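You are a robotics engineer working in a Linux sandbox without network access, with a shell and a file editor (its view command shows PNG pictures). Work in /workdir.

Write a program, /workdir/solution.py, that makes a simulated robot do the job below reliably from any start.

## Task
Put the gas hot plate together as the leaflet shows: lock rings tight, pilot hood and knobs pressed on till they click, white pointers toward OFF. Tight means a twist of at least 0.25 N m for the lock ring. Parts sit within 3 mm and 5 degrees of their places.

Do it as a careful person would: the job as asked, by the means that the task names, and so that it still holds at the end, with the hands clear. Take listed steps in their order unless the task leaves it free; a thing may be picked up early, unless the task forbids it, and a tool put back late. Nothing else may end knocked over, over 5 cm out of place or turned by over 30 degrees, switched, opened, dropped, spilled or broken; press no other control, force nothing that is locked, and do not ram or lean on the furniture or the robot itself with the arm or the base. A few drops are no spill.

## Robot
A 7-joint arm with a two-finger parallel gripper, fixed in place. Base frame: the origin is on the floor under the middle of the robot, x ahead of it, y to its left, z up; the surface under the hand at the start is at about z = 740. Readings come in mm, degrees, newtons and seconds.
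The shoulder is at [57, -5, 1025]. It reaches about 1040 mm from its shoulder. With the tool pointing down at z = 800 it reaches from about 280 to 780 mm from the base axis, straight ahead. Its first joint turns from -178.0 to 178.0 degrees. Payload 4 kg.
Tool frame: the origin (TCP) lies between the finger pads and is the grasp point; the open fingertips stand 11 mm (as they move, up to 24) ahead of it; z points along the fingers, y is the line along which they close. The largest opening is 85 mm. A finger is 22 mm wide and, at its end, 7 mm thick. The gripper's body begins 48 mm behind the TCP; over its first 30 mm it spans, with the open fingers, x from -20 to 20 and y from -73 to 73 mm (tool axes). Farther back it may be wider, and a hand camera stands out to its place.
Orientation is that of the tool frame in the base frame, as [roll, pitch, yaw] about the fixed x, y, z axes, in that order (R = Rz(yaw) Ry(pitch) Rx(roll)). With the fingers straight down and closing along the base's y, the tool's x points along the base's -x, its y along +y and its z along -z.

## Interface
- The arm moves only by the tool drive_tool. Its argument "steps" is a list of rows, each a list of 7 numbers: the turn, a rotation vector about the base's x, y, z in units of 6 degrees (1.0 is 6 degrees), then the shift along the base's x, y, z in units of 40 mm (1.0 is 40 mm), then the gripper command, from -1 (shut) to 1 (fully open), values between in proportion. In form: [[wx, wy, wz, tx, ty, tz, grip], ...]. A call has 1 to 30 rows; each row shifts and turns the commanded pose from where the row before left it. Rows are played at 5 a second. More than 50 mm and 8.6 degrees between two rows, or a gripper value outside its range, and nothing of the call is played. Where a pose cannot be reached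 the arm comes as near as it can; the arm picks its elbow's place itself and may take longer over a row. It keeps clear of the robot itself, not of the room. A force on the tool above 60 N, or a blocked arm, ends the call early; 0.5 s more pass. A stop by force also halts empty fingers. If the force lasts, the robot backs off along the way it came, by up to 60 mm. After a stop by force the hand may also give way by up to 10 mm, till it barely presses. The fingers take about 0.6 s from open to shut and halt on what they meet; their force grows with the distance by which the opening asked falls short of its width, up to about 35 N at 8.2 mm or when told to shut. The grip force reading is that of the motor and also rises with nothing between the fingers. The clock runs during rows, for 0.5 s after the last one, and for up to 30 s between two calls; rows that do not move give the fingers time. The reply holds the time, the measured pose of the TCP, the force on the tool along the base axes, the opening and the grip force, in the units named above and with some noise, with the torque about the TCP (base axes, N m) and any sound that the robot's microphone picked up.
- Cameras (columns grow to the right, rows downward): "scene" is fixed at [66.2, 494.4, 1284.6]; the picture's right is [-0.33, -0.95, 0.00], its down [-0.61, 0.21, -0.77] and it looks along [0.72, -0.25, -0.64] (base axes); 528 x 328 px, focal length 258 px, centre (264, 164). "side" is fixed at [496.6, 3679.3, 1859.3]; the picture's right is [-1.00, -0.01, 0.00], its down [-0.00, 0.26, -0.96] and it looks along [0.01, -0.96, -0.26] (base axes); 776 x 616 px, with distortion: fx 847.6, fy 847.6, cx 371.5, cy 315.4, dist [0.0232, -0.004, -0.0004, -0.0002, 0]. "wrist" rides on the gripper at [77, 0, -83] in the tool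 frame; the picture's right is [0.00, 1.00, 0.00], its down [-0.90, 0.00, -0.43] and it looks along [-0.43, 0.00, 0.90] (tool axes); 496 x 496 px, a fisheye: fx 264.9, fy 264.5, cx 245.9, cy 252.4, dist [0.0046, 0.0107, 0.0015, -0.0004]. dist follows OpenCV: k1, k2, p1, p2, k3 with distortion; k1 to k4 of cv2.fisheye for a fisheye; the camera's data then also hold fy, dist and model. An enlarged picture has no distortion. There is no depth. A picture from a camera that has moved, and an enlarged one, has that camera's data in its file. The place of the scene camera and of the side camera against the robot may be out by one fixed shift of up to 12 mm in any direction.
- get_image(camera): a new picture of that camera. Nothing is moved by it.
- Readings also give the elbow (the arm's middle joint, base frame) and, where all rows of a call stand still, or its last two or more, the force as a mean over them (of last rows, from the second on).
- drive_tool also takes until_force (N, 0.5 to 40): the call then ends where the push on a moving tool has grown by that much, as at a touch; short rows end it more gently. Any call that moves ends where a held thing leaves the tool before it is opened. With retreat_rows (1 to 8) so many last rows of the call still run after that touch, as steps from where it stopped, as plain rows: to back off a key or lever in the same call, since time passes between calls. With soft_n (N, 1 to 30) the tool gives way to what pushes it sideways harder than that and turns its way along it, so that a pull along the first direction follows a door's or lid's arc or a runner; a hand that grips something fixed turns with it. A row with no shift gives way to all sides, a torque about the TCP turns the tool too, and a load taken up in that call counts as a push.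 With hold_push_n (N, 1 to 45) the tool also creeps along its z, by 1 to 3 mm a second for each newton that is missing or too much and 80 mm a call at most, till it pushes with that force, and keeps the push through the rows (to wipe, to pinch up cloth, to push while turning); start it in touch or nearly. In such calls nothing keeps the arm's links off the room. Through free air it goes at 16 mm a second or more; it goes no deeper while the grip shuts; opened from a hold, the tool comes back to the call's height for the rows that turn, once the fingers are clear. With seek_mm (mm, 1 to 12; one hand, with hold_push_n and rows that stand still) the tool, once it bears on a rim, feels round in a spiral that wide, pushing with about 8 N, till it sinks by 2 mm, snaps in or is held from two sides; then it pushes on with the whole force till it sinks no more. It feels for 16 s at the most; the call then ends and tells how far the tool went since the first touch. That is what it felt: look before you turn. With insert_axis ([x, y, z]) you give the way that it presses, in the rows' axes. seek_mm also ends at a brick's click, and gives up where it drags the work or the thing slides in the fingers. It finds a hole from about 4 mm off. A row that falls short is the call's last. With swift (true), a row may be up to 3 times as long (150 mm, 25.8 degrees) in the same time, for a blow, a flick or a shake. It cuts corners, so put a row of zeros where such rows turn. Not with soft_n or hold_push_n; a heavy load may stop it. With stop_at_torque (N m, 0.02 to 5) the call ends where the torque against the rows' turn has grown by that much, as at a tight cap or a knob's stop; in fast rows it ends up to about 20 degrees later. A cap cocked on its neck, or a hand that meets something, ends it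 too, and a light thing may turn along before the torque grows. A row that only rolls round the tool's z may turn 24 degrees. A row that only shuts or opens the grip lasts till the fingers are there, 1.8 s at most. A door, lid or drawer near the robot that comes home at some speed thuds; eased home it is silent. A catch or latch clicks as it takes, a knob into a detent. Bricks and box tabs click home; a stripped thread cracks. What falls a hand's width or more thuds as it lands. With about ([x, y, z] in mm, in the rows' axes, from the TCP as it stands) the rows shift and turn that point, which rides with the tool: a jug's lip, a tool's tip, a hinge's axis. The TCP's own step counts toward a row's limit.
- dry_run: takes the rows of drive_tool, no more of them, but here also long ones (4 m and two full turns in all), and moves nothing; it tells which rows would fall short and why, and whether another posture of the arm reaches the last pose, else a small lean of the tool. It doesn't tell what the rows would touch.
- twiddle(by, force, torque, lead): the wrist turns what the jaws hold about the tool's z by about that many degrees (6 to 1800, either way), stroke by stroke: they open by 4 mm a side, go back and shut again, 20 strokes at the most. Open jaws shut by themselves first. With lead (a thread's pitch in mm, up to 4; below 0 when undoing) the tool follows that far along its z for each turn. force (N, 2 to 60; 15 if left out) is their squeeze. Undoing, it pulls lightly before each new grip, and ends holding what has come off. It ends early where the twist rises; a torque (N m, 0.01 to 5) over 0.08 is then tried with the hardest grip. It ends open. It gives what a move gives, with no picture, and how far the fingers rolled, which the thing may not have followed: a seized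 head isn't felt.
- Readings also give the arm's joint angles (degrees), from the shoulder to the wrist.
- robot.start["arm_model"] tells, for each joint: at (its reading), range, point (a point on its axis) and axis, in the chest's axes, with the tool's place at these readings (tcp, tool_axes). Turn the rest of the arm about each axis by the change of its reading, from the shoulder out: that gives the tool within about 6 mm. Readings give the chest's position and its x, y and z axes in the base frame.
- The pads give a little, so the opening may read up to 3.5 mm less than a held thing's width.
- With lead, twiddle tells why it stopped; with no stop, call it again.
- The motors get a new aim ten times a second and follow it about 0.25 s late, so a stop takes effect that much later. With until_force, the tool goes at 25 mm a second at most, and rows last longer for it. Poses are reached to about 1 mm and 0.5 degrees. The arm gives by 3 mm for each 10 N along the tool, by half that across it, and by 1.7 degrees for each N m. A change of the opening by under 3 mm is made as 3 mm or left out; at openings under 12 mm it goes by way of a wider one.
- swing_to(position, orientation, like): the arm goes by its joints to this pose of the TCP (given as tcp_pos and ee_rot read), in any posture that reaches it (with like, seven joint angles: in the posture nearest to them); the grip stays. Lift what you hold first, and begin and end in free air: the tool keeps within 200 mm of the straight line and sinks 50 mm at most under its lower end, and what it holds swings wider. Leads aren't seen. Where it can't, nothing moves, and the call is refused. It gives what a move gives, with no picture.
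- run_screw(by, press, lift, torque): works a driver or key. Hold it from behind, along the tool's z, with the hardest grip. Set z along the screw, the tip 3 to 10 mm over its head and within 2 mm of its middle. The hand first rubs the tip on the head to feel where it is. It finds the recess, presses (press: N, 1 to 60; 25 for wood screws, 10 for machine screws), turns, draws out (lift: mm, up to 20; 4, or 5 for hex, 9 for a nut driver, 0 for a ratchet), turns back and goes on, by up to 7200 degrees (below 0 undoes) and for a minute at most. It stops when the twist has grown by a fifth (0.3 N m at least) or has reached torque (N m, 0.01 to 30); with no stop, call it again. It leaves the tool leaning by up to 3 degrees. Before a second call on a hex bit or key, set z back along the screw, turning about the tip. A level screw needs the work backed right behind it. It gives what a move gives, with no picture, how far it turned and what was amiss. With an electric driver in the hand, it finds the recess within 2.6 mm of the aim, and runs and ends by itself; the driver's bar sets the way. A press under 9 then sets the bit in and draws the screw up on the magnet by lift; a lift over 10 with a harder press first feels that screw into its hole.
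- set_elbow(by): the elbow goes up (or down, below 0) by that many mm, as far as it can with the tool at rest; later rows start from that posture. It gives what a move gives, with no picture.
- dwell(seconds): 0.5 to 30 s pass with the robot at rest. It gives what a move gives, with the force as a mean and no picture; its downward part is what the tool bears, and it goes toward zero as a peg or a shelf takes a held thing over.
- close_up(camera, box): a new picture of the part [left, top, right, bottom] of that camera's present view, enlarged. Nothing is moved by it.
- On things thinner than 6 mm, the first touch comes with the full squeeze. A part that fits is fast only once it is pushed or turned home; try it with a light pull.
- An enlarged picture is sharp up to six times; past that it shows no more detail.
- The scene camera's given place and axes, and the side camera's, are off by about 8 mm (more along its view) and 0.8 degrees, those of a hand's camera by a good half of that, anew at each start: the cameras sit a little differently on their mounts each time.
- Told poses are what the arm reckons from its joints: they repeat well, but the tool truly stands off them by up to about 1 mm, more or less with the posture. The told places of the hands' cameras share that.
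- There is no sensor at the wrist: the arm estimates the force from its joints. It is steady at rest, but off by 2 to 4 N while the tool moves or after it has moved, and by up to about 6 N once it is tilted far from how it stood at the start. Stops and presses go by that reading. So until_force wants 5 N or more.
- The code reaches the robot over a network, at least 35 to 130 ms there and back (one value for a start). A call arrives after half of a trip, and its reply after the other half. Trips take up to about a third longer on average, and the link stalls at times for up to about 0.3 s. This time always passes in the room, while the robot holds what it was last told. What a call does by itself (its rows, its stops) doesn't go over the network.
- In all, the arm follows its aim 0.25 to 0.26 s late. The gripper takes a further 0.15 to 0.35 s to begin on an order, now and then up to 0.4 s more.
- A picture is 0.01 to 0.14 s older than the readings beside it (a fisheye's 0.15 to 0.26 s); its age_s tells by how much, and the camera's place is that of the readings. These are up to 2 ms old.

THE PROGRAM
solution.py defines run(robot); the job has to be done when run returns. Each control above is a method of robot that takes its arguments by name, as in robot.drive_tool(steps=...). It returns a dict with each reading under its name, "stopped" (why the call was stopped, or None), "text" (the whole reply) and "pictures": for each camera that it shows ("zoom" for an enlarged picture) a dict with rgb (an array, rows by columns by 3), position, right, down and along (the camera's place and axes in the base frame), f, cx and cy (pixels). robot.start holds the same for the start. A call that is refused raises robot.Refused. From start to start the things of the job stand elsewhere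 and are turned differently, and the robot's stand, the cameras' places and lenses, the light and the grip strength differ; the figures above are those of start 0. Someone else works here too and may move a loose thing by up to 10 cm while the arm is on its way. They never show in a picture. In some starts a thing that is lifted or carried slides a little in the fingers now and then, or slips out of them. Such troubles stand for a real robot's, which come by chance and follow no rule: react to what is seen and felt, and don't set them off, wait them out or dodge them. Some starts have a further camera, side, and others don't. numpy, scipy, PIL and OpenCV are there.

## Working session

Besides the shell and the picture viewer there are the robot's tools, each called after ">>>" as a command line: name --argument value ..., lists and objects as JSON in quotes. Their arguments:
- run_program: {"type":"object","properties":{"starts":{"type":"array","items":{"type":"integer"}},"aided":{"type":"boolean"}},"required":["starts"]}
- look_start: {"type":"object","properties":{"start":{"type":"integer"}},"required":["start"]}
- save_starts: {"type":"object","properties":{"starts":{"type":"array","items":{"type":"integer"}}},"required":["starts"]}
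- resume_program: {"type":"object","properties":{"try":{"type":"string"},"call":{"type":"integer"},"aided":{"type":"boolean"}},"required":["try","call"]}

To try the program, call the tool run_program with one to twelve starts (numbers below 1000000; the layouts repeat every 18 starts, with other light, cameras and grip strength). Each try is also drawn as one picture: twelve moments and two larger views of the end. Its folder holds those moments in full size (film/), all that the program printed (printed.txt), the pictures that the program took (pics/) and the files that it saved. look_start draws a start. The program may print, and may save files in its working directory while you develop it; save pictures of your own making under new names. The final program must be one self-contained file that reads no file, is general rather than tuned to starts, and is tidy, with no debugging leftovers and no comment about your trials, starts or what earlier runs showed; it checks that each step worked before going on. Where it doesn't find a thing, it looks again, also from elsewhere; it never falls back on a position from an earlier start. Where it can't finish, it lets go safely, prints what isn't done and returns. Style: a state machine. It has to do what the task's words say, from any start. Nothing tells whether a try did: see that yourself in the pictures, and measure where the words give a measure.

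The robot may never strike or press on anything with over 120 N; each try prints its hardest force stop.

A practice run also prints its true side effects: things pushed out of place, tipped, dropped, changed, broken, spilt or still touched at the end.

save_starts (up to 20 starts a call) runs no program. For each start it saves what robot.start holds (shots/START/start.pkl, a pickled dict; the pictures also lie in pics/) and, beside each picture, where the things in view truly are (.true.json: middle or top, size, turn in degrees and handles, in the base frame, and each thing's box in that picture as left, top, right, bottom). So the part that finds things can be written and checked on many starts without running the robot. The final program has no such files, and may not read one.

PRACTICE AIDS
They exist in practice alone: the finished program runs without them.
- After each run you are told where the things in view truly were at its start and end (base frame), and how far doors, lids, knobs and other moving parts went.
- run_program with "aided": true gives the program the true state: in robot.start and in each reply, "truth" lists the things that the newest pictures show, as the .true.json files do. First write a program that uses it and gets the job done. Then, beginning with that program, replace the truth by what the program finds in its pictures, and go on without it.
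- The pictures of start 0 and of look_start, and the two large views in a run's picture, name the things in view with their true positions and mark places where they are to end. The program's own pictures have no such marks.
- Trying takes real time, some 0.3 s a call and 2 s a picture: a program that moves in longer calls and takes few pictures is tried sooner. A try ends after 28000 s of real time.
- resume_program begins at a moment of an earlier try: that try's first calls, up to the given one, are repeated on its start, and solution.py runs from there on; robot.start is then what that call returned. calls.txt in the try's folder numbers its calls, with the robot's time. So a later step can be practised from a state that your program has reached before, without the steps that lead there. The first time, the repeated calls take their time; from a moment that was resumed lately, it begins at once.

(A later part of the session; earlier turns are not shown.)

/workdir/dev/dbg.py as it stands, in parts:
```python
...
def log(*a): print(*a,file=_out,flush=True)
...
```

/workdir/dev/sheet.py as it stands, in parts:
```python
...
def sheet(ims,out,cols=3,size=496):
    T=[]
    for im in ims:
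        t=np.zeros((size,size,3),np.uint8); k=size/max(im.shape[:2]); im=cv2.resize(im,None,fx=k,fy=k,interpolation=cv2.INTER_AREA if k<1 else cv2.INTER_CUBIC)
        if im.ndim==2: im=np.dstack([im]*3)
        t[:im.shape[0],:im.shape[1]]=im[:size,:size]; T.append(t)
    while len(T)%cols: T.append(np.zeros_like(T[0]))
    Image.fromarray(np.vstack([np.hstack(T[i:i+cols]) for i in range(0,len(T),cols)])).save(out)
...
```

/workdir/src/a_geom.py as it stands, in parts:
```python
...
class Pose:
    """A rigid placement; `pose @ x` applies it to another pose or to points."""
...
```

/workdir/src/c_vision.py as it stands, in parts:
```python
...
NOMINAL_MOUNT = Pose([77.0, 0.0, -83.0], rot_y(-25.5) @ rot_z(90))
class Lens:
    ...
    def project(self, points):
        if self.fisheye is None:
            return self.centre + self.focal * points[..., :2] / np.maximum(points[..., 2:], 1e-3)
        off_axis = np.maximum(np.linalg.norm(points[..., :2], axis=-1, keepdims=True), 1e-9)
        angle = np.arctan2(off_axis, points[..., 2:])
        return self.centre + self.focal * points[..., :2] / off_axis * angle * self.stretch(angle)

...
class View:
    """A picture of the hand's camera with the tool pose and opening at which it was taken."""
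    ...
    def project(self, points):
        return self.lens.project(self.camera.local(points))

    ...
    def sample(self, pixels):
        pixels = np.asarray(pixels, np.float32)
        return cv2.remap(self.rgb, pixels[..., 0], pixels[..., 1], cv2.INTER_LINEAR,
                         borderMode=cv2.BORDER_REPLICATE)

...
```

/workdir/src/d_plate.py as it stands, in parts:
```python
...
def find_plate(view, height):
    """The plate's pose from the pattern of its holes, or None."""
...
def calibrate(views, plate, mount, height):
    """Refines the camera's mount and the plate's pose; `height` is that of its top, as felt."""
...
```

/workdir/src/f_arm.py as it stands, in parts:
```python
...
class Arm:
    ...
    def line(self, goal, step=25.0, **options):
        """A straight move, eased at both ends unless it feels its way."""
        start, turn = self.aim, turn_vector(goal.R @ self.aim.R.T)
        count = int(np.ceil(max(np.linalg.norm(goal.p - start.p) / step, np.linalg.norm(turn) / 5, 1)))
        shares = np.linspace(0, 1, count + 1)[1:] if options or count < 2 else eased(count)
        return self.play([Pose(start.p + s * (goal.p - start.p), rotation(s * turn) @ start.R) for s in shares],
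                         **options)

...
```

```bash
cd /workdir; cat src/a_geom.py src/b_parts.py src/c_vision.py
```

```text
"""Assembles the two-burner gas hot plate in the order of its leaflet.

Lengths are in mm and angles in degrees, in the base frame unless said otherwise.
"""
from dataclasses import dataclass, field
from enum import Enum, auto
from functools import lru_cache
from itertools import combinations

import cv2
import numpy as np
from scipy.optimize import least_squares
from scipy.spatial.transform import Rotation

# ---------------------------------------------------------------- geometry

UP = np.array([0.0, 0.0, 1.0])


def rotation(vector):
    """The matrix of a rotation vector given in degrees."""
    return cv2.Rodrigues(np.radians(np.asarray(vector, float)))[0]


def rot_x(angle):
    return rotation([angle, 0, 0])


def rot_y(angle):
    return rotation([0, angle, 0])


def rot_z(angle):
    return rotation([0, 0, angle])


def turn_vector(matrix):
    return Rotation.from_matrix(matrix).as_rotvec(degrees=True)


def wrap(angle, period=360.0):
    return (angle + period / 2) % period - period / 2


def bearing(vector):
    return float(np.degrees(np.arctan2(vector[1], vector[0])))


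def angle_between(a, b):
    return float(np.degrees(np.arctan2(np.linalg.norm(np.cross(a, b)), np.dot(a, b))))


def flat_distance(a, b):
    return float(np.hypot(a[0] - b[0], a[1] - b[1]))


class Pose:
    """A rigid placement; `pose @ x` applies it to another pose or to points."""

    def __init__(self, p=(0.0, 0.0, 0.0), R=None):
        self.p = np.array(p, float)
        self.R = np.eye(3) if R is None else np.array(R, float)

    def __matmul__(self, other):
        if isinstance(other, Pose):
            return Pose(self.p + self.R @ other.p, self.R @ other.R)
        return np.asarray(other, float) @ self.R.T + self.p

    def inverse(self):
        return Pose(-self.R.T @ self.p, self.R.T)

    def local(self, points):
        return (np.asarray(points, float) - self.p) @ self.R

    def shifted(self, shift):
        return Pose(self.p + shift, self.R)

    def turned(self, matrix, pivot):
        return Pose(pivot + matrix @ (self.p - pivot), matrix @ self.R)

    @property
    def yaw(self):
        return bearing(self.R[:, 0])

    @property
    def tilt(self):
        return angle_between(self.R[:, 2], UP)


def slab(start, way, low, high):
    """Where segments (0 at their start, 1 at their end) enter and leave a slab."""
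    way = np.where(np.abs(way) < 1e-9, 1e-9, way)
    first, second = (low - start) / way, (high - start) / way
    return np.minimum(first, second), np.maximum(first, second)


def line_points(a, b, spacing):
    a, b = np.asarray(a, float), np.asarray(b, float)
    length = np.linalg.norm(b - a)
    count = max(1, int(length / spacing))
    points = a + np.outer((np.arange(count) + 0.5) / count, b - a)
    return points, np.tile((b - a) / length, (count, 1))


class Tube:
    """An upright cylinder, hollow if it has a bore."""

    def __init__(self, radius, bottom, top, bore=0.0, at=(0.0, 0.0)):
        self.radius, self.bottom, self.top, self.bore = radius, bottom, top, bore
        self.at = np.array(at, float)

    def crossed(self, start, way, grow):
        enter, leave = slab(start[:, 2], way[:, 2], self.bottom - grow, self.top + grow)
        enter, leave = np.maximum(enter, 0), np.minimum(leave, 1)
        a, d = start[:, :2] - self.at, way[:, :2]
        closest = np.clip(-(a * d).sum(1) / np.maximum((d * d).sum(1), 1e-9), enter, leave)
        radii = [np.linalg.norm(a + d * t[:, None], axis=1) for t in (closest, enter, leave)]
        return ((enter < leave) & (radii[0] < self.radius + grow)
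                & (np.maximum(radii[1], radii[2]) > self.bore - grow if self.bore else True))

    def distance(self, points):
        radial = np.linalg.norm(points[..., :2] - self.at, axis=-1)
        across = radial - self.radius
        if self.bore:
            across = np.maximum(across, self.bore - radial)
        along = np.maximum(self.bottom - points[..., 2], points[..., 2] - self.top)
        return (np.hypot(np.maximum(across, 0), np.maximum(along, 0))
                + np.minimum(np.maximum(across, along), 0))

    def circle(self, radius, z, spacing):
        a = np.linspace(0, 2 * np.pi, max(12, int(2 * np.pi * radius / spacing)), endpoint=False)
        return (np.c_[self.at + radius * np.c_[np.cos(a), np.sin(a)], np.full(len(a), z)],
                np.c_[-np.sin(a), np.cos(a), 0 * a])

    def edges(self, eye, spacing):
        curves = [self.circle(r, z, spacing) for r in (self.radius, self.bore) if r
                  for z in (self.bottom, self.top)]
        way = eye[:2] - self.at
        if np.linalg.norm(way) > self.radius:
            half = np.arccos(self.radius / np.linalg.norm(way))
            for a in np.radians(bearing(way)) + np.array([-half, half]):
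                xy = self.at + self.radius * np.array([np.cos(a), np.sin(a)])
                curves.append(line_points([*xy, self.bottom], [*xy, self.top], spacing))
        return curves

    def skin(self, spacing):
        heights = np.linspace(self.bottom, self.top, 2 + int((self.top - self.bottom) / spacing))
        return np.vstack([self.circle(self.radius, z, spacing)[0] for z in heights])


class Box:
    """A block given by its ranges along the three axes."""

    def __init__(self, xs, ys, zs):
        self.low, self.high = np.sort(np.array([xs, ys, zs], float), axis=1).T

    def crossed(self, start, way, grow):
        enter, leave = slab(start, way, self.low - grow, self.high + grow)
        return np.maximum(enter.max(1), 0) < np.minimum(leave.min(1), 1)

    def distance(self, points):
        beyond = np.maximum(self.low - points, points - self.high)
        return np.linalg.norm(np.maximum(beyond, 0), axis=-1) + np.minimum(beyond.max(-1), 0)

    def edges(self, eye, spacing):
        corners = np.array([np.where(pick, self.high, self.low) for pick in np.ndindex(2, 2, 2)])
        return [line_points(a, b, spacing) for a, b in combinations(corners, 2) if (a != b).sum() == 1]

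    def skin(self, spacing):
        ticks = [np.linspace(a, b, 2 + int((b - a) / spacing)) for a, b in zip(self.low, self.high)]
        points = np.stack(np.meshgrid(*ticks), -1).reshape(-1, 3)
        return points[self.distance(points) > -1e-6]


def crossed(solids, start, end, grow=0.0):
    """Which of the segments from `start` to `end` pass through any of the solids."""
    start, end = np.broadcast_arrays(start, end)
    return np.any([solid.crossed(start, end - start, grow) for solid in solids], axis=0)


def clearance(solids, points):
    return np.min([solid.distance(points) for solid in solids], axis=0)


# ---------------------------------------------------------------- the hand's shape

def tip_reach(opening):
    """How far the fingertips stand ahead of the TCP."""
    return float(np.interp(opening, [0, 10, 25, 40, 55, 70, 85], [23.8, 24.3, 23.8, 22.3, 19.8, 16.0, 10.8]))


@lru_cache(maxsize=None)
def finger_solids(opening):
    """Pads, links and palm in the tool frame."""
    tip, half = tip_reach(opening), opening / 2
    solids = [Box((-20, 20), (-38, 38), (-90, -48))]
    for side in (-1, 1):
        solids += [Box((-11, 11), side * np.array([half, half + 7]), (tip - 38, tip)),
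                   Box((-9, 9), side * np.array([half + 7, half + 13.5]), (tip - 38, tip - 7)),
                   Box((-19, 19), side * np.array([max(half - 2, 0), half + 33]), (tip - 52, tip - 34)),
                   Box((-19, 19), side * np.array([min(half, 12), 58 + opening / 5.5]), (-95, tip - 52))]
    return solids


@lru_cache(maxsize=None)
def hand_points(opening):
    """Points on the fingers, and on the hand's body with its camera and the wrist."""
    body = [Tube(40, -180, -85), Tube(48, -360, -180), Box((-58, -38), (-19, 19), (-135, -88)),
            Box((62, 98), (-16, 16), (-122, -78)), Box((30, 84), (-48, 48), (-176, -130))]
    links = finger_solids(opening)
    return (np.vstack([solid.skin(6) for solid in links[1:3] + links[5:7]]),
            np.vstack([solid.skin(16) for solid in body + links[:1] + links[3:5] + links[7:]]))


# ---------------------------------------------------------------- the kit

@dataclass(eq=False)
class Kind:
    """A sort of part. Its frame has z up the assembled part and the origin at its lowest point."""
    name: str
    solids: list
    radius: float
    height: float
    colour: str = "grey"
    width: float = 0.0        # between the jaws
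    tips: float = 0.0         # height of the fingertips in the grasp
    symmetry: float = 0.0     # the turn that maps it on itself; 0 for any
    spacing: float = 1.5      # between the edge points that are looked for

    @property
    def dark(self):
        return self.colour == "dark"

    @property
    def middle(self):
        return UP * self.height / 2


def grate_solids():
    solids, whole = [], (-72.75, 72.75)
    for side in (-1, 1):
        bar, prong = (side * 65.25, side * 72.75), (side * 22.7, side * 72.75)
        solids += [Box(whole, bar, (48.1, 56.2)), Box(bar, whole, (48.1, 56.2)),
                   Box(prong, (-3.25, 3.25), (52.3, 62)), Box((-3.25, 3.25), prong, (52.3, 62))]
        solids += [Tube(4.8, 1.5, 48.1, at=(side * 69, y)) for y in (-69, 69)]
    return solids


def head_kind(name, radius, spigot):
    return Kind(name, [Tube(radius, 12, 24, bore=8.5), Tube(spigot, 0, 16)], radius, 24,
                width=2 * radius, tips=11.5)


def cap_kind(name, radius):
    return Kind(name, [Tube(radius, 7.2, 14.4), Tube(8, 0, 7.2)], radius, 15, "dark", 2 * radius, 7.0)


HOOD = Kind("pilot hood", [Tube(9, 0, 19, bore=4.4), Tube(7, 15, 22)], 9, 22, width=18, tips=8, spacing=0.7)
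BOWL = Kind("drip bowl", [Tube(60.9, 0.5, 17, bore=58.2), Tube(60.9, 0.5, 3, bore=17.6)], 61, 17,
            "dark", 2.7, 5.0, spacing=2.5)
RING = Kind("lock ring", [Tube(24, 0, 12, bore=17.3)], 24, 12, "brass", 48, 2.0)
LARGE_HEAD, SMALL_HEAD = head_kind("large burner head", 28, 12), head_kind("small burner head", 21, 8.5)
LARGE_CAP, SMALL_CAP = cap_kind("large burner cap", 29), cap_kind("small burner cap", 22)
GRATE = Kind("pan grate", grate_solids(), 104, 62, "dark", 7, 52.5, 90, 2.5)
KNOB = Kind("gas knob", [Tube(18, 0, 13.6), Box((-5.7, 5.7), (-16.3, 16.3), (13, 26.7))], 18, 27,
            "red", 36, 3.0, 360, 1.0)

# The plate's frame: origin under the pilot pin on the top face, the knobs on the side of -y.
PLATE_HEIGHT = 68.0
BURNER_X = 92.0
STEM_Y = -112.0
HOLE_RADIUS = 5.5
HOLES = np.array([[side * BURNER_X + x, y, 0] for side in (-1, 1) for x in (-69, 69) for y in (-69, 69)], float)
PLATE_TOP = Kind("hot plate", [Box((-180, 180), (-142, 88), (-1, 0))], 230, 0, spacing=4)
PLATE_SOLIDS = [Box((-180, 180), (-142, 88), (-PLATE_HEIGHT, 0)), Box((-180, 180), (88, 102), (-PLATE_HEIGHT, -20)),
                Tube(4, 0, 18), Tube(9, 0, 4),
                *(Tube(17, 0, 24, at=(side * BURNER_X, 0)) for side in (-1, 1)),
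                *(Tube(3, 0, 14, at=(side * BURNER_X, STEM_Y)) for side in (-1, 1))]


# ---------------------------------------------------------------- pictures

NOMINAL_MOUNT = Pose([77.0, 0.0, -83.0], rot_y(-25.5) @ rot_z(90))


class Lens:
    """Projection of a pinhole or fisheye picture; a pixel's centre has whole coordinates."""

    def __init__(self, picture):
        self.focal = np.array([picture["f"], picture.get("fy", picture["f"])], float)
        self.centre = np.array([picture["cx"], picture["cy"]], float) - 0.5
        self.fisheye = np.array(picture["dist"], float) if picture.get("model") == "fisheye" else None

    def stretch(self, angle):
        return 1 + sum(k * angle ** (2 * i + 2) for i, k in enumerate(self.fisheye))

    def project(self, points):
        if self.fisheye is None:
            return self.centre + self.focal * points[..., :2] / np.maximum(points[..., 2:], 1e-3)
        off_axis = np.maximum(np.linalg.norm(points[..., :2], axis=-1, keepdims=True), 1e-9)
        angle = np.arctan2(off_axis, points[..., 2:])
        return self.centre + self.focal * points[..., :2] / off_axis * angle * self.stretch(angle)

    def rays(self, pixels):
        xy = (np.asarray(pixels, float) - self.centre) / self.focal
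        size = np.maximum(np.linalg.norm(xy, axis=-1, keepdims=True), 1e-9)
        angle = np.arctan(size)
        if self.fisheye is not None:
            for _ in range(6):
                angle = size / self.stretch(angle)
        return np.concatenate([xy / size * np.sin(angle), np.cos(angle)], -1)


class View:
    """A picture of the hand's camera with the tool pose and opening at which it was taken."""

    def __init__(self, picture, tool, opening, mount):
        self.rgb = np.asarray(picture["rgb"], np.float32)
        self.lens = Lens(picture)
        self.tool, self.opening, self.camera = tool, opening, tool @ mount

    def project(self, points):
        return self.lens.project(self.camera.local(points))

    def on_plane(self, pixels, height):
        rays = self.lens.rays(pixels) @ self.camera.R.T
        return self.camera.p + rays * (height - self.camera.p[2]) / np.minimum(rays[..., 2:], -1e-3)

    def sample(self, pixels):
        pixels = np.asarray(pixels, np.float32)
        return cv2.remap(self.rgb, pixels[..., 0], pixels[..., 1], cv2.INTER_LINEAR,
                         borderMode=cv2.BORDER_REPLICATE)

    def colours(self, points):
        return self.sample(self.project(points)[None])[0]

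    def sees(self, points, grow=2.0):
        """Which points lie in the picture and are not hidden by the hand."""
        pixels = self.project(points)
        inside = np.all((pixels > 3) & (pixels < np.array(self.rgb.shape[1::-1]) - 4), axis=1)
        if self.lens.fisheye is not None:
            inside &= np.linalg.norm(pixels - self.lens.centre, axis=1) < 1.06 * self.lens.focal[0]
        eye = self.tool.local(self.camera.p)
        return inside & ~crossed(finger_solids(round(self.opening)), self.tool.local(points), eye, grow)

    def pixel_size(self, point):
        local = self.camera.local(point)
        return (local[2] if self.lens.fisheye is None else np.linalg.norm(local)) / self.lens.focal[0]


# ---------------------------------------------------------------- fitting shapes to edges

def visible_edges(view, kind, pose):
    """Points and directions, in the kind's frame, of the edges that the view shows.

    For a dark kind only the outline counts; its directions have the background on their left.
    """
    eye = pose.local(view.camera.p)
    curves = [curve for solid in kind.solids for curve in solid.edges(eye, kind.spacing)]
    points, tangents = (np.vstack(column) for column in zip(*curves))
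    keep = ~crossed(kind.solids, points, eye, -0.12) & view.sees(pose @ points)
    points, tangents = points[keep], tangents[keep]
    across = np.cross(tangents, points - eye)
    across /= np.maximum(np.linalg.norm(across, axis=1, keepdims=True), 1e-9)
    if kind.dark and len(points):
        left, right = (np.any([crossed(kind.solids, eye, eye + 3 * (points + side * gap * across - eye))
                               for gap in (0.3, 1.2)], axis=0) for side in (1, -1))
        tangents = np.where(left[:, None], -tangents, tangents)
        points, tangents = points[left != right], tangents[left != right]
    return points, tangents


def edge_profiles(view, kind, points, tangents, reach):
    """Edge strength along the picture's normals through the points, `reach` pixels either way."""
    pixels = view.project(points)
    along = view.project(points + 0.2 * tangents) - pixels
    along /= np.maximum(np.linalg.norm(along, axis=1, keepdims=True), 1e-9)
    normals = along[:, ::-1] * [1, -1]
    offsets = np.arange(-np.ceil(reach) - 1.25, np.ceil(reach) + 1.3, 0.25)
    line = pixels[:, None] + normals[:, None] * offsets[:, None]
    colours = sum(view.sample(line + step * along[:, None]) for step in (-1.5, -0.5, 0.5, 1.5)) / 4
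    colours = cv2.GaussianBlur(colours, (7, 1), 1.5)
    change = colours[:, 10:] - colours[:, :-10]
    if kind.dark:
        strength = np.maximum(change.mean(2), 0) * 100 / (colours[:, 10:].mean(2) + 40)
    else:
        strength = np.linalg.norm(change, axis=2) / np.sqrt(3)
    return pixels, normals, offsets[5:-5], strength


@dataclass
class Fit:
    """A fitted pose, the share of its edges that the picture bears out, and their number."""
    pose: Pose
    support: float
    count: int


def fit_shape(view, kind, guess, spread, reach, axes=np.eye(3), pivot=None):
    """Moves a shape from a guess until its edges lie on those of the picture.

    `spread` is how far it may plausibly shift along and turn about `axes` (six numbers), and
    `reach` how far from the guess its edges are looked for at first.
    """
    pivot = guess @ kind.middle if pivot is None else pivot
    spread = np.maximum(np.asarray(spread, float), 1e-4)
    size = view.pixel_size(pivot)

    def moved(x):
        return guess.turned(rotation(axes @ x[3:]), pivot).shifted(axes @ x[:3])

    x, fine = np.zeros(6), max(2.0, 0.5 / size)
    for window in np.geomspace(max(reach / size, fine), fine, 6):
        pose = moved(x)
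        local, tangents = visible_edges(view, kind, pose)
        if len(local) < 10:
            return Fit(pose, 0.0, 0)
        pixels, normals, offsets, strength = edge_profiles(
            view, kind, pose @ local, tangents @ pose.R.T, window)
        peaks = np.zeros_like(strength)
        peaks[:, 1:-1] = strength[:, 1:-1] * (strength[:, 1:-1] >= np.maximum(strength[:, :-2], strength[:, 2:]))
        best = np.argmax(np.sqrt(peaks) * np.exp(-0.5 * (offsets / window) ** 2), axis=1)
        found = peaks[np.arange(len(best)), best]
        targets = pixels + normals * offsets[best, None]

        def misses(values):
            return ((view.project(moved(values) @ local) - targets) * normals).sum(1) * size

        for _ in range(4):
            miss = misses(x)
            slope = np.column_stack([(misses(x + 0.01 * e) - miss) / 0.01 for e in np.eye(6)])
            weight = np.clip((found - 3) / 15, 0, 1) / (1 + (miss / (0.3 * window * size)) ** 2) ** 2
            weight = weight / (window * size) ** 2
            x -= np.linalg.solve(slope.T @ (slope * weight[:, None]) + np.diag(spread ** -2),
                                 slope.T @ (miss * weight) + x / spread ** 2)
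    borne_out = (np.abs(misses(x)) < 0.6 * fine * size) * np.clip((found - 3) / 6, 0, 1)
    return Fit(moved(x), float(borne_out.mean()), len(local))
```

```bash
cd /workdir; cat src/d_plate.py src/f_arm.py src/g_plan.py
```

```text
# ---------------------------------------------------------------- the plate and the camera's mount

def plan_view(view, centre, half, step):
    """The picture as seen from above on the level of `centre`, and each pixel's place."""
    ticks = np.arange(-half, half + step / 2, step)
    points = centre + np.stack([*np.meshgrid(ticks, ticks), np.zeros((len(ticks),) * 2)], -1)
    return view.sample(view.project(points)), points


def dark_spots(view, centre, half, step):
    """Centres of the round dark spots that are as large as the plate's holes."""
    image, points = plan_view(view, centre, half, step)
    grey = image.mean(2)
    size = int(16 / step) | 1
    ground = cv2.morphologyEx(grey, cv2.MORPH_CLOSE, cv2.getStructuringElement(cv2.MORPH_ELLIPSE, (size, size)))
    darkest = cv2.erode(grey, np.ones((size, size), np.uint8))
    mask = (grey < (ground + darkest) / 2) & (darkest < 0.62 * ground) & (ground > 55)
    count, labels, stats, _ = cv2.connectedComponentsWithStats(mask.astype(np.uint8))
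    spots = []
    for index in range(1, count):
        wide, high, area = stats[index, 2] * step, stats[index, 3] * step, stats[index, 4] * step ** 2
        slack = 1.5 + step
        if max(abs(wide - 2 * HOLE_RADIUS), abs(high - 2 * HOLE_RADIUS)) <= slack and area > 0.68 * wide * high:
            spots.append(points[labels == index].mean(0))
    return np.array(spots).reshape(-1, 3)


def find_plate(view, height):
    """The plate's pose from the pattern of its holes, or None."""
    ahead = view.on_plane(view.lens.centre - [0, 60], height)
    spots = dark_spots(view, ahead, 380, 1.0)
    best, best_count = None, 5
    for a, b in combinations(spots, 2):
        for i, j in combinations(range(len(HOLES)), 2):
            length = np.linalg.norm(HOLES[j] - HOLES[i])
            if length > 100 and abs(np.linalg.norm(b - a) / length - 1) < 0.06:
                turn = rot_z(bearing(b - a) - bearing(HOLES[j] - HOLES[i]))
                pose = Pose((a + b) / 2 - turn @ (HOLES[i] + HOLES[j]) / 2, turn)
                gaps = np.linalg.norm((pose @ HOLES)[:, None] - spots, axis=2).min(1)
                count = np.sum(gaps < 9) - gaps[gaps < 9].mean() / 9
                if count > best_count:
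                    best, best_count = pose, count
    return best


def hole_sightings(view, plate, slack):
    """Pairs of a hole (plate frame) and the pixel at which it shows."""
    sightings = []
    for hole in HOLES[view.sees(plate @ HOLES, HOLE_RADIUS)]:
        spots = dark_spots(view, plate @ hole, slack + 10, 0.25)
        if len(spots) == 1 and flat_distance(spots[0], plate @ hole) < slack:
            sightings.append((hole, view.project(spots[0])))
    return sightings


def plate_moved(plate, change):
    return Pose(plate.p + change[:3], rot_z(change[3]) @ plate.R)


def calibrate(views, plate, mount, height):
    """Refines the camera's mount and the plate's pose; `height` is that of its top, as felt."""
    def mount_moved(change):
        return Pose(mount.p + change[:3], rotation(change[3:]) @ mount.R)

    x, sightings, misses = np.zeros(10), [], np.ones(1)
    for slack in (18, 5):
        for view in views:
            view.camera = view.tool @ mount_moved(x[:6])
        sightings = [(view, *seen) for view in views
                     for seen in hole_sightings(view, plate_moved(plate, x[6:]), slack)]
        if len(sightings) < 20:
            return None

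        def residuals(values):
            new_mount, new_plate = mount_moved(values[:6]), plate_moved(plate, values[6:])
            return np.concatenate([view.lens.project((view.tool @ new_mount).local(new_plate @ hole)) - pixel
                                   for view, hole, pixel in sightings] + [np.full(8, new_plate.p[2] - height)])

        result = least_squares(residuals, x, loss="soft_l1", f_scale=0.5)
        x, misses = result.x, result.fun
    return (mount_moved(x[:6]), plate_moved(plate, x[6:])) if np.median(np.abs(misses)) < 0.8 else None


def face_plate(views, plate):
    """Of the two poses that fit the holes, the one whose outline the pictures bear out."""
    def support(pose):
        fits = [fit_shape(view, PLATE_TOP, pose, np.zeros(6), 1.0) for view in views]
        return sum(fit.support * fit.count for fit in fits) / max(1, sum(fit.count for fit in fits))

    return max((plate, plate @ Pose(R=rot_z(180))), key=support)


def track_plate(view, plate, slack=5.0):
    """The plate's pose as this very picture shows it, or None if too few holes are seen."""
    sightings = hole_sightings(view, plate, slack)
    if len(sightings) < 2:
        return None

    def residuals(change):
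        pose = plate_moved(plate, change)
        return np.concatenate([view.project(pose @ hole) - pixel for hole, pixel in sightings]
                              + [change * [0.02, 0.02, 0.3, 0.1]])

    result = least_squares(residuals, np.zeros(4), loss="soft_l1", f_scale=0.5)
    return plate_moved(plate, result.x) if np.median(np.abs(result.fun[:-4])) < 1.0 else None


# ---------------------------------------------------------------- the arm

OPEN = 85.0
FLIP = np.diag([1.0, -1.0, -1.0])


def tool_axes(yaw, lean=0.0):
    """Fingers down with the camera toward `yaw`, then leaned so that they point that way."""
    return rot_z(yaw) @ rot_y(-lean) @ FLIP


class Trouble(Exception):
    """A step did not go as it should; the state machine looks again."""


class Reach:
    """What the arm can reach with its elbow up."""

    def __init__(self, start):
        model = start["arm_model"]
        chest = Pose(start["chest position"], np.array(start["chest axes"]).T)
        points = chest @ np.array(model["point"])
        self.shoulder = np.array([*points[0, :2], points[1, 2]])
        self.upper = np.linalg.norm(points[3] - points[1])
        self.fore = np.linalg.norm(points[5] - points[3])
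        self.hand = np.linalg.norm(chest @ np.array(model["tcp"]) - points[5])
        self.longest = self.upper + self.fore - 4

    def wrist(self, tool):
        return tool.p - self.hand * tool.R[:, 2] - self.shoulder

    def azimuth(self, point):
        return bearing(point - self.shoulder)

    def point(self, azimuth, radius, height):
        return np.array([*(self.shoulder + rot_z(azimuth) @ [radius, 0, 0])[:2], height])

    def polar(self, tool):
        """The wrist's azimuth and radius, the TCP's height, the lean about two axes, and the roll."""
        wrist = self.wrist(tool)
        axes = rot_z(-bearing(wrist)) @ tool.R
        swing = np.cross(-UP, axes[:, 2])
        lean = swing * angle_between(-UP, axes[:, 2]) / max(np.linalg.norm(swing), 1e-9)
        roll = bearing(rotation(-lean) @ axes[:, 0])
        return np.array([bearing(wrist), np.hypot(*wrist[:2]), tool.p[2], lean[0], lean[1], roll])

    def from_polar(self, values):
        azimuth, radius, height, sideways, inward, roll = values
        axes = rot_z(azimuth) @ rotation([sideways, inward, 0]) @ rot_z(roll) @ FLIP
        return Pose(self.point(azimuth, radius, height) + self.hand * axes[:, 2] * [1, 1, 0], axes)

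    def joints(self, tool):
        """Near joint angles for a pose, good enough to choose a posture by."""
        wrist, polar = self.wrist(tool), self.polar(tool)
        span = min(np.linalg.norm(wrist), self.longest)
        bend = np.degrees(np.arccos(np.clip((span ** 2 - self.upper ** 2 - self.fore ** 2)
                                            / (2 * self.upper * self.fore), -1, 1)))
        lift = angle_between(UP, wrist) - bearing(rot_z(bend) @ [self.fore, 0, 0] + [self.upper, 0, 0])
        return np.array([polar[0], lift, 0, bend, 0, 180 + polar[4] - lift - bend, polar[5]])

    def allows(self, tool, margin=0.0):
        if not 290 < np.linalg.norm(self.wrist(tool)) < self.longest - margin:
            return False
        joints = self.joints(tool)
        return abs(joints[5]) < 108 and abs(joints[6]) < 160 and abs(joints[0]) < 125

    def drawn_in(self, tool, margin=12.0):
        """The pose, moved toward the robot as far as it takes to be within reach."""
        wrist = self.wrist(tool)
        excess = np.hypot(*wrist[:2]) - np.sqrt(max((self.longest - margin) ** 2 - wrist[2] ** 2, 0))
        return tool.shifted(rot_z(bearing(wrist)) @ [-max(excess, 0), 0, 0])


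class Arm:
    """The robot's controls in terms of poses. `aim` is the commanded pose, `tool` the measured one."""

    def __init__(self, robot):
        self.robot, self.reply = robot, robot.start
        self.reach = Reach(robot.start)
        self.aim = self.tool
        self.asked = min(OPEN, self.opening)
        self.mount = NOMINAL_MOUNT
        self.lens = None
        self.heard = ""

    @property
    def tool(self):
        return Pose(self.reply["tcp_pos"], Rotation.from_euler("xyz", self.reply["ee_rot"], degrees=True).as_matrix())

    @property
    def opening(self):
        return float(self.reply["width"])

    def call(self, control, **arguments):
        self.reply = getattr(self.robot, control)(**arguments)
        self.heard += self.reply["text"]
        return self.reply["stopped"]

    def play(self, poses, **options):
        """Drives through the poses; returns why it was stopped, or None."""
        for first in range(0, len(poses), 30):
            rows, before = [], self.aim
            for pose in poses[first:first + 30]:
                row = [*turn_vector(pose.R @ self.aim.R.T) / 6, *(pose.p - self.aim.p) / 40, self.asked / 42.5 - 1]
                rows.append([float(value) for value in row])
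                self.aim = pose
            stopped = self.call("drive_tool", steps=rows, **options)
            way = self.aim.p - before.p
            if "hold_push_n" in options or "soft_n" in options or (stopped and "row's line" not in stopped):
                self.aim = self.tool
            elif stopped:
                share = (self.tool.p - before.p) @ way / max(way @ way, 1e-9)
                self.aim = Pose(before.p + share * way, self.aim.R)
            if stopped:
                return stopped
        return None

    def line(self, goal, step=25.0, **options):
        """A straight move, eased at both ends unless it feels its way."""
        start, turn = self.aim, turn_vector(goal.R @ self.aim.R.T)
        count = int(np.ceil(max(np.linalg.norm(goal.p - start.p) / step, np.linalg.norm(turn) / 5, 1)))
        shares = np.linspace(0, 1, count + 1)[1:] if options or count < 2 else eased(count)
        return self.play([Pose(start.p + s * (goal.p - start.p), rotation(s * turn) @ start.R) for s in shares],
                         **options)

    def move(self, goal, step=25.0):
        stopped = self.line(goal, step)
        if stopped or np.linalg.norm(self.tool.p - goal.p) > 6:
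            raise Trouble(f"the arm fell short ({stopped})")

    def swing(self, goal):
        euler = Rotation.from_matrix(goal.R).as_euler("xyz", degrees=True)
        try:
            stopped = self.call("swing_to", position=goal.p.tolist(), orientation=euler.tolist(),
                                like=self.reach.joints(goal).tolist())
        except self.robot.Refused as refusal:
            raise Trouble(f"no way to a pose ({refusal})")
        self.aim = self.tool if stopped else goal
        if stopped:
            raise Trouble(f"the arm fell short ({stopped})")

    def arc(self, goal):
        """A move through free air around the robot that keeps the last joint off its stops."""
        start, end = self.reach.polar(self.aim), self.reach.polar(goal)
        joints = self.reply["joint angles"]
        if max(abs(joints[2]), abs(joints[4]), abs(joints[6] - start[5])) > 75:
            return self.swing(goal)
        probes = [self.reach.from_polar(start + s * (end - start)) for s in np.linspace(0, 1, 21)]
        pace = max(max(np.linalg.norm(b.p - a.p) / 36, np.linalg.norm(turn_vector(b.R @ a.R.T)) / 7.5)
                   for a, b in zip(probes, probes[1:]))
        path = [self.reach.from_polar(start + s * (end - start)) for s in eased(int(20 * pace) + 1)]
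        stopped = self.play([self.reach.drawn_in(pose, 0) for pose in path])
        if stopped and "force" in stopped:
            raise Trouble(f"the arm met something ({stopped})")
        if stopped or np.linalg.norm(self.tool.p - goal.p) > 6:
            self.swing(goal)

    def grip(self, opening):
        self.asked = float(np.clip(opening, 0, OPEN))
        self.play([self.aim])

    def rest(self, seconds=0.5):
        self.call("dwell", seconds=seconds)

    def look(self):
        self.call("get_image", camera="wrist")
        view = View(self.reply["pictures"]["wrist"], self.tool, self.opening, self.mount)
        self.lens = view.lens
        return view

    def zoom(self, point, radius):
        """An enlarged picture of a ball around the point."""
        ball = point + radius * np.vstack([np.eye(3), -np.eye(3)]) @ (self.tool @ self.mount).R.T
        pixels = self.lens.project((self.tool @ self.mount).local(ball))
        size = 2 * self.lens.centre.mean()
        low, high = np.clip(pixels.min(0), 0, size - 40), np.clip(pixels.max(0), 40, size - 4)
        high = np.maximum(high, low + 30)
        self.call("close_up", camera="wrist", box=[int(v) for v in (*low, *high)])
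        return View(self.reply["pictures"]["zoom"], self.tool, self.opening, self.mount)


def eased(count):
    """Shares of a way in steps of 1 / count at most, which start and end slowly."""
    speeds = np.r_[1 / 3, 2 / 3, np.ones(max(count - 2, 0)), 2 / 3, 1 / 3]
    return np.cumsum(speeds) / speeds.sum()


# ---------------------------------------------------------------- grasps

def grasp_pose(kind, pose, yaw, lean, table):
    """The tool's pose that takes a part at rest, with the camera toward `yaw` and the given lean."""
    axes = tool_axes(yaw, lean)
    along, across = rot_z(yaw)[:, 0], rot_z(yaw)[:, 1]
    low_side = -np.sign(lean)
    spot, floor = pose @ kind.middle, pose.p[2] + kind.tips
    if kind is HOOD and pose.tilt > 45:
        spot, floor = spot - along * lean / 8, table + 1.5
    offset = 8.8 * min(1.0, abs(lean) / 30)
    floor += (11 - offset) * abs(np.sin(np.radians(lean)))
    tip = np.array([low_side * offset, 0, tip_reach(kind.width)])
    return Pose([spot[0], spot[1], floor] - axes @ tip, axes), along, across
```

```bash
cd /workdir; cat dev/dbg.py dev/e5.py dev/core.py dev/build.sh dev/sheet.py
```

```text
# ---- development hooks
import pickle, time
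_out=open('out.txt','w'); _log=[]
np.set_printoptions(precision=2,suppress=True,linewidth=200)
def log(*a): print(*a,file=_out,flush=True)
_SKIP=('clock','tcp_pos','ee_rot','ft_force','ft_torque','width','gripper_force','joint angles','elbow','chest position','chest axes',"joints allow a turn about the tool's z of")
_call=Arm.call; _n=[0]; _calls=open('trace.txt','w')
def _dcall(self,control,**a):
    r=_call(self,control,**a); l=self.reply; _n[0]+=1
    opt={k:v for k,v in a.items() if k not in('steps','camera','position','orientation','like')}
    self.line_=' '.join(str(v) for v in (f'#{_n[0]}',control,len(a.get('steps',[])) or '',opt or '',l.get('clock'),l.get('tcp_pos'),l.get('ee_rot'),'F',l.get('ft_force'),'T',l.get('ft_torque'),'w',l.get('width'),l.get('gripper_force'),*[x for x in l['text'].split('\n') if x.split(':')[0] not in _SKIP and 'times; it has' not in x]))
    print(self.line_,'q',l.get('joint angles'),file=_calls,flush=True)
    for k,c in (l.get('pictures') or {}).items():
        c=dict(c); c['jpg']=cv2.imencode('.png',c.pop('rgb'))[1]
        with open('log.pkl','ab') as f: pickle.dump(dict(n=_n[0],i=len(_log),tag=getattr(self,'tag',''),cam=c,p=self.tool.p,R=self.tool.R,w=self.opening,mount=(self.mount.p,self.mount.R),truth=l.get('truth')),f)
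        _log.append(_n[0])
    return r
Arm.call=_dcall
def P_(p): return f'{p.p} yaw {p.yaw:.1f} tilt {p.tilt:.1f}'
def truth(r,name): return [t for t in r['truth'] if t['name']==name]
def aim_camera(arm,point,dist,axes,pixel=(0,-.25)):
    mount=arm.mount; d=axes@mount.R@np.array([pixel[0],pixel[1],1.]); d/=np.linalg.norm(d)
    return arm.reach.drawn_in(Pose(point-d*dist-axes@mount.p,axes))
def setup(arm):
    t=truth(arm.robot.start,'gas hot plate')[0]; az=arm.reach.azimuth(np.array(t['centre']))
    arm.swing(Pose(arm.reach.point(az,560,1000),tool_axes(az,15))); arm.rest(); v=arm.look(); plate=find_plate(v,808); views=[v]
    plate=face_plate(views,plate); log('plate',P_(plate))
    for psi,lean,d in ((120,0,215),(60,15,240),(0,0,200),(-60,15,240),(-120,0,215)):
        arm.arc(aim_camera(arm,plate.p,d,tool_axes(az,lean)@rot_z(-psi),(0,-.1))); arm.rest(); views.append(arm.look())
    spot=plate@[0,-100*np.sign((plate.R[:,1])@rot_z(az)[:,0])*(1 if plate.R[:,1]@rot_z(az)[:,0]>0 else .4),0]
    arm.asked=20; arm.arc(Pose(spot+[0,0,70],tool_axes(az))); arm.move(Pose(spot+[0,0,35],tool_axes(az))); arm.line(Pose(spot+[0,0,10],tool_axes(az)),2,until_force=6); log(arm.line_)
    h=arm.tool.p[2]-tip_reach(arm.opening); arm.move(Pose(spot+[0,0,80],tool_axes(az)))
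    arm.mount,plate=calibrate(views,plate,arm.mount,h); log('cal',h,P_(plate),arm.mount.p-NOMINAL_MOUNT.p,turn_vector(arm.mount.R@NOMINAL_MOUNT.R.T))
    for v in views: p=track_plate(v,plate); log('   ',p.p-plate.p,p.yaw-plate.yaw)
    return plate,az
def travel(arm,goal,z=905):
    if arm.aim.p[2]<z: arm.move(arm.reach.drawn_in(Pose([*arm.aim.p[:2],z],arm.aim.R)))
    arm.arc(arm.reach.drawn_in(Pose([*goal.p[:2],max(z,goal.p[2])],goal.R))); arm.move(goal)
def pick(arm,kind,pose,yaw,lean,table,off=(0,0,0),pre=14):
    def G(pose):
        g,al,ac=grasp_pose(kind,pose,yaw,lean,table); return g.shifted(al*off[0]+ac*off[1]+UP*off[2])
    arm.asked=85; g=G(pose); travel(arm,g.shifted(-g.R[:,2]*(60 if kind.radius<50 else 110))); arm.rest(); arm.tag='pre '+kind.name
    v=arm.zoom(pose@kind.middle,kind.radius+15); f=fit_shape(v,kind,pose,[5,5,1,0,0,5 if kind.symmetry or kind is HOOD else 0],3); log(kind.name,'seen',P_(f.pose),f.support,f.count,f.pose.p-pose.p)
    if f.support>.4: pose=Pose([*f.pose.p[:2],pose.p[2]],f.pose.R)
    g=G(pose); arm.asked=kind.width+pre; arm.move(g.shifted(-g.R[:,2]*25)); arm.line(g,4,until_force=8); log(arm.line_); arm.grip(0); arm.rest(); log(arm.line_); hold=arm.tool.inverse()@pose
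    F=np.array(arm.reply['ft_force']); arm.move(arm.aim.shifted(UP*40),10); arm.rest(); log(arm.line_)
    return inhand(arm,kind,hold)
def inhand(arm,kind,hold):
    pose=arm.tool@hold; arm.tag='held '+kind.name; v=arm.zoom(pose@kind.middle,kind.radius+12)
    f=fit_shape(v,kind,pose,[3,.7,2,1 if kind.radius<50 else 3,4,3 if kind.symmetry else .5],3,arm.tool.R,arm.tool@[0,0,18]); new=arm.tool.inverse()@f.pose
    log('   held',new@kind.middle-hold@kind.middle,turn_vector(new.R@hold.R.T),round(f.support,2),f.count,'tilt',f.pose.tilt)
    return new if f.support>.4 else hold
def place(arm,kind,hold,plate,seat,yawturn,entry,force=8):
    def goal(hold,plate):
        g=plate@Pose(seat,rot_z(yawturn(hold)))@hold.inverse(); return g
    travel(arm,goal(hold,plate).shifted(UP*(entry+8)),z=900+(entry if kind is GRATE else 0)*5); arm.rest(); hold=inhand(arm,kind,hold)
    arm.tag='hover'; p=track_plate(arm.look(),plate)
    if p is not None: log('   plate',p.p-plate.p,p.yaw-plate.yaw); plate=Pose([*p.p[:2],plate.p[2]],p.R)
    g=goal(hold,plate); arm.move(g.shifted(UP*(entry+3))); log('   err',arm.tool.p-arm.aim.p)
    arm.line(g.shifted(-UP*4),2,until_force=force); log(arm.line_); log('   left',plate.local((arm.tool@hold).p)-seat)
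    return hold,g
def release(arm,kind,extra=12):
    arm.grip(kind.width+extra); arm.move(arm.reach.drawn_in(arm.aim.shifted(-arm.aim.R[:,2]*50))); arm.rest(); arm.tag='after'; arm.look()
def run(robot):
    arm=Arm(robot); plate,az=setup(arm); table=plate.p[2]-68
    T=lambda k,i=0:(lambda t:Pose([*t['centre'][:2],table],rot_z(t['yaw'])))(truth(robot.start,k.name)[i])
    def facing(psi,seat): return lambda hold: arm.reach.azimuth(plate@seat)+psi-plate.yaw-bearing(hold.inverse().R[:,1])-90
    # hood
    t=T(HOOD); hood=Pose(t.p+UP*9+t.R[:,0]*11,t.R@rot_y(-90))
    hold=pick(arm,HOOD,hood,t.yaw+180,-35,table)
    seat=np.array([0,0,4.]); hold,g=place(arm,HOOD,hold,plate,seat,facing(0,seat),14)
    arm.line(g.shifted(-UP*8),1,until_force=32); log(arm.line_); log('   left',plate.local((arm.tool@hold).p)-seat); hold=inhand(arm,HOOD,hold); log('   left',plate.local((arm.tool@hold).p)-seat); release(arm,HOOD)
    for i,side in ((0,-1),(1,1)):
        t=T(BOWL,i); a=arm.reach.azimuth(t.p); hold=pick(arm,BOWL,t,a+90*side,0,table,(0,59.5*side,0),18)
        seat=np.array([92.*side,0,0]); hold,g=place(arm,BOWL,hold,plate,seat,facing(90*side,seat),24); release(arm,BOWL)
    for i,side in ((0,-1),(1,1)):
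        t=T(RING,i); hold=pick(arm,RING,t,arm.reach.azimuth(t.p),0,table)
        seat=np.array([92.*side,0,3]); hold,g=place(arm,RING,hold,plate,seat,facing(0,seat),21)
        for k in range(4):
            arm.call('twiddle',by=720,force=15,torque=.35,lead=2); log(arm.line_); arm.aim=arm.tool; arm.asked=arm.opening
            arm.tag='twid'; v=arm.zoom(plate@seat+UP*10,40); f=fit_shape(v,RING,Pose([*(plate@seat)[:2],(arm.tool@hold).p[2]]),[1,1,4,2,2,0],3); log('   ring',plate.local(f.pose.p),f.pose.tilt,f.support)
            if 'twist' in arm.reply['text']: break
        release(arm,RING)
    for kind,side,z,entry in ((LARGE_HEAD,-1,12,12),(SMALL_HEAD,1,12,12),(LARGE_CAP,-1,29,7),(SMALL_CAP,1,29,7)):
        t=T(kind); hold=pick(arm,kind,t,arm.reach.azimuth(t.p),0,table)
        seat=np.array([92.*side,0,z]); hold,g=place(arm,kind,hold,plate,seat,facing(0,seat),entry); release(arm,kind)
    for i,side in ((0,-1),(1,1)):
        t=T(GRATE,i); a=arm.reach.azimuth(t.p); yaw=a+wrap(t.yaw-a,90); hold=pick(arm,GRATE,t,yaw,0,table,(-34,0,0),20)
        seat=np.array([92.*side,0,-6]); hold,g=place(arm,GRATE,hold,plate,seat,lambda h:90*round(facing(0,seat)(h)/90),6); release(arm,GRATE)
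    for i,side in ((0,-1),(1,1)):
        t=T(KNOB,i); a=arm.reach.azimuth(t.p); hold=pick(arm,KNOB,t,t.yaw+90,0,table)
        seat=np.array([92.*side,-112,2]); hold,g=place(arm,KNOB,hold,plate,seat,lambda h:0,12)
        arm.line(g.shifted(-UP*8),1,until_force=32); log(arm.line_); log('   left',plate.local((arm.tool@hold).p)-seat); hold=inhand(arm,KNOB,hold); log('   left',plate.local((arm.tool@hold).p)-seat); release(arm,KNOB)
import glob,pickle
for _f in sorted(glob.glob('/workdir/src/[a-h]_*.py')): exec(compile(open(_f).read(),_f,'exec'))
np.set_printoptions(precision=2,suppress=True,linewidth=160)
from sheet import sheet
def draw(view,kind,pose,im=None,col=(0,255,0)):
    im=np.clip(view.rgb,0,255).astype(np.uint8) if im is None else im
    p,t=visible_edges(view,kind,pose)
    for u in view.project(pose@p): cv2.circle(im,(int(round(u[0])),int(round(u[1]))),0,col,-1)
    return im
#!/bin/bash
cd /workdir; cat src/[a-z]_*.py > solution.py; for f in "$@"; do cat dev/$f >> solution.py; done; python3 -m py_compile solution.py
import sys,pickle,numpy as np,cv2
from PIL import Image
def sheet(ims,out,cols=3,size=496):
    T=[]
    for im in ims:
        t=np.zeros((size,size,3),np.uint8); k=size/max(im.shape[:2]); im=cv2.resize(im,None,fx=k,fy=k,interpolation=cv2.INTER_AREA if k<1 else cv2.INTER_CUBIC)
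        if im.ndim==2: im=np.dstack([im]*3)
        t[:im.shape[0],:im.shape[1]]=im[:size,:size]; T.append(t)
    while len(T)%cols: T.append(np.zeros_like(T[0]))
    Image.fromarray(np.vstack([np.hstack(T[i:i+cols]) for i in range(0,len(T),cols)])).save(out)
if __name__=='__main__':
    L=pickle.load(open(sys.argv[1]+'/log.pkl','rb'))
    idx=eval(sys.argv[2]); cols=int(sys.argv[3]) if len(sys.argv)>3 else 3
    size=int(sys.argv[4]) if len(sys.argv)>4 else 496
    ims=[]
    for i in idx:
        im=L[i]['cam']['rgb'][::-1,::-1].copy() if L[i]['cam']['rgb'].shape[1]!=528 else L[i]['cam']['rgb'].copy()
        cv2.putText(im,f"{i} {L[i]['tag']}",(5,18),0,.55,(0,255,0),1); ims.append(im)
    sheet(ims,'/tmp/s.png',cols,size)
```

View /workdir/start0/pics/000_scene.png

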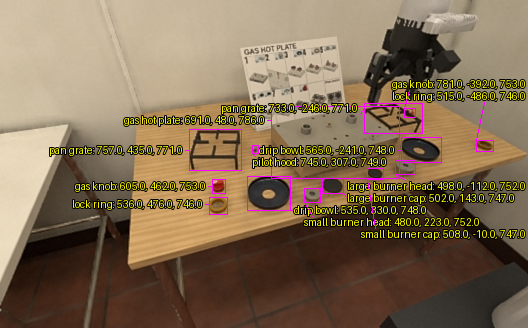

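```bash
cd /workdir/dev; cat > /tmp/t1.py <<'E'
import sys; sys.path.insert(0,'/workdir/dev')
from core import *
ims=[]
for s in (0,1,4,10):
    L=pickle.load(open(f'/workdir/runs/005_start{s}/log.pkl','rb'))
    V=[View(l['cam'],Pose(l['p'],l['R']),85,NOMINAL_MOUNT) for l in L]
    plate=None
    for v in V:
        plate=find_plate(v,808)
        if plate is not None: break
    m,plate=calibrate(V,plate,NOMINAL_MOUNT,808)
    print(s,plate.p,plate.yaw,len(V))
    # rectify in plate frame
    for v in V[:2]:
        t=np.arange(-230,230,1.); P=np.stack([*np.meshgrid(t,-t),np.zeros((len(t),)*2)],-1)
        im=np.clip(v.sample(v.project(plate@P)),0,255).astype(np.uint8)
        for y in (-142,88,142,-88): cv2.line(im,(20,230-y),(40,230-y),(0,255,0),1)
        ims.append(im)
sheet(ims,'/tmp/s.png',4,460)
E
python3 /tmp/t1.py
```

```text
0 [709.79  48.1  808.68] 94.08461137775821 16
1 [620.09  -3.13 808.58] 89.72732525545668 16
4 [721.09 -10.86 807.78] 86.07311194395305 16
10 [ 499.13 -451.11  808.45] -140.0273088429652 16
```

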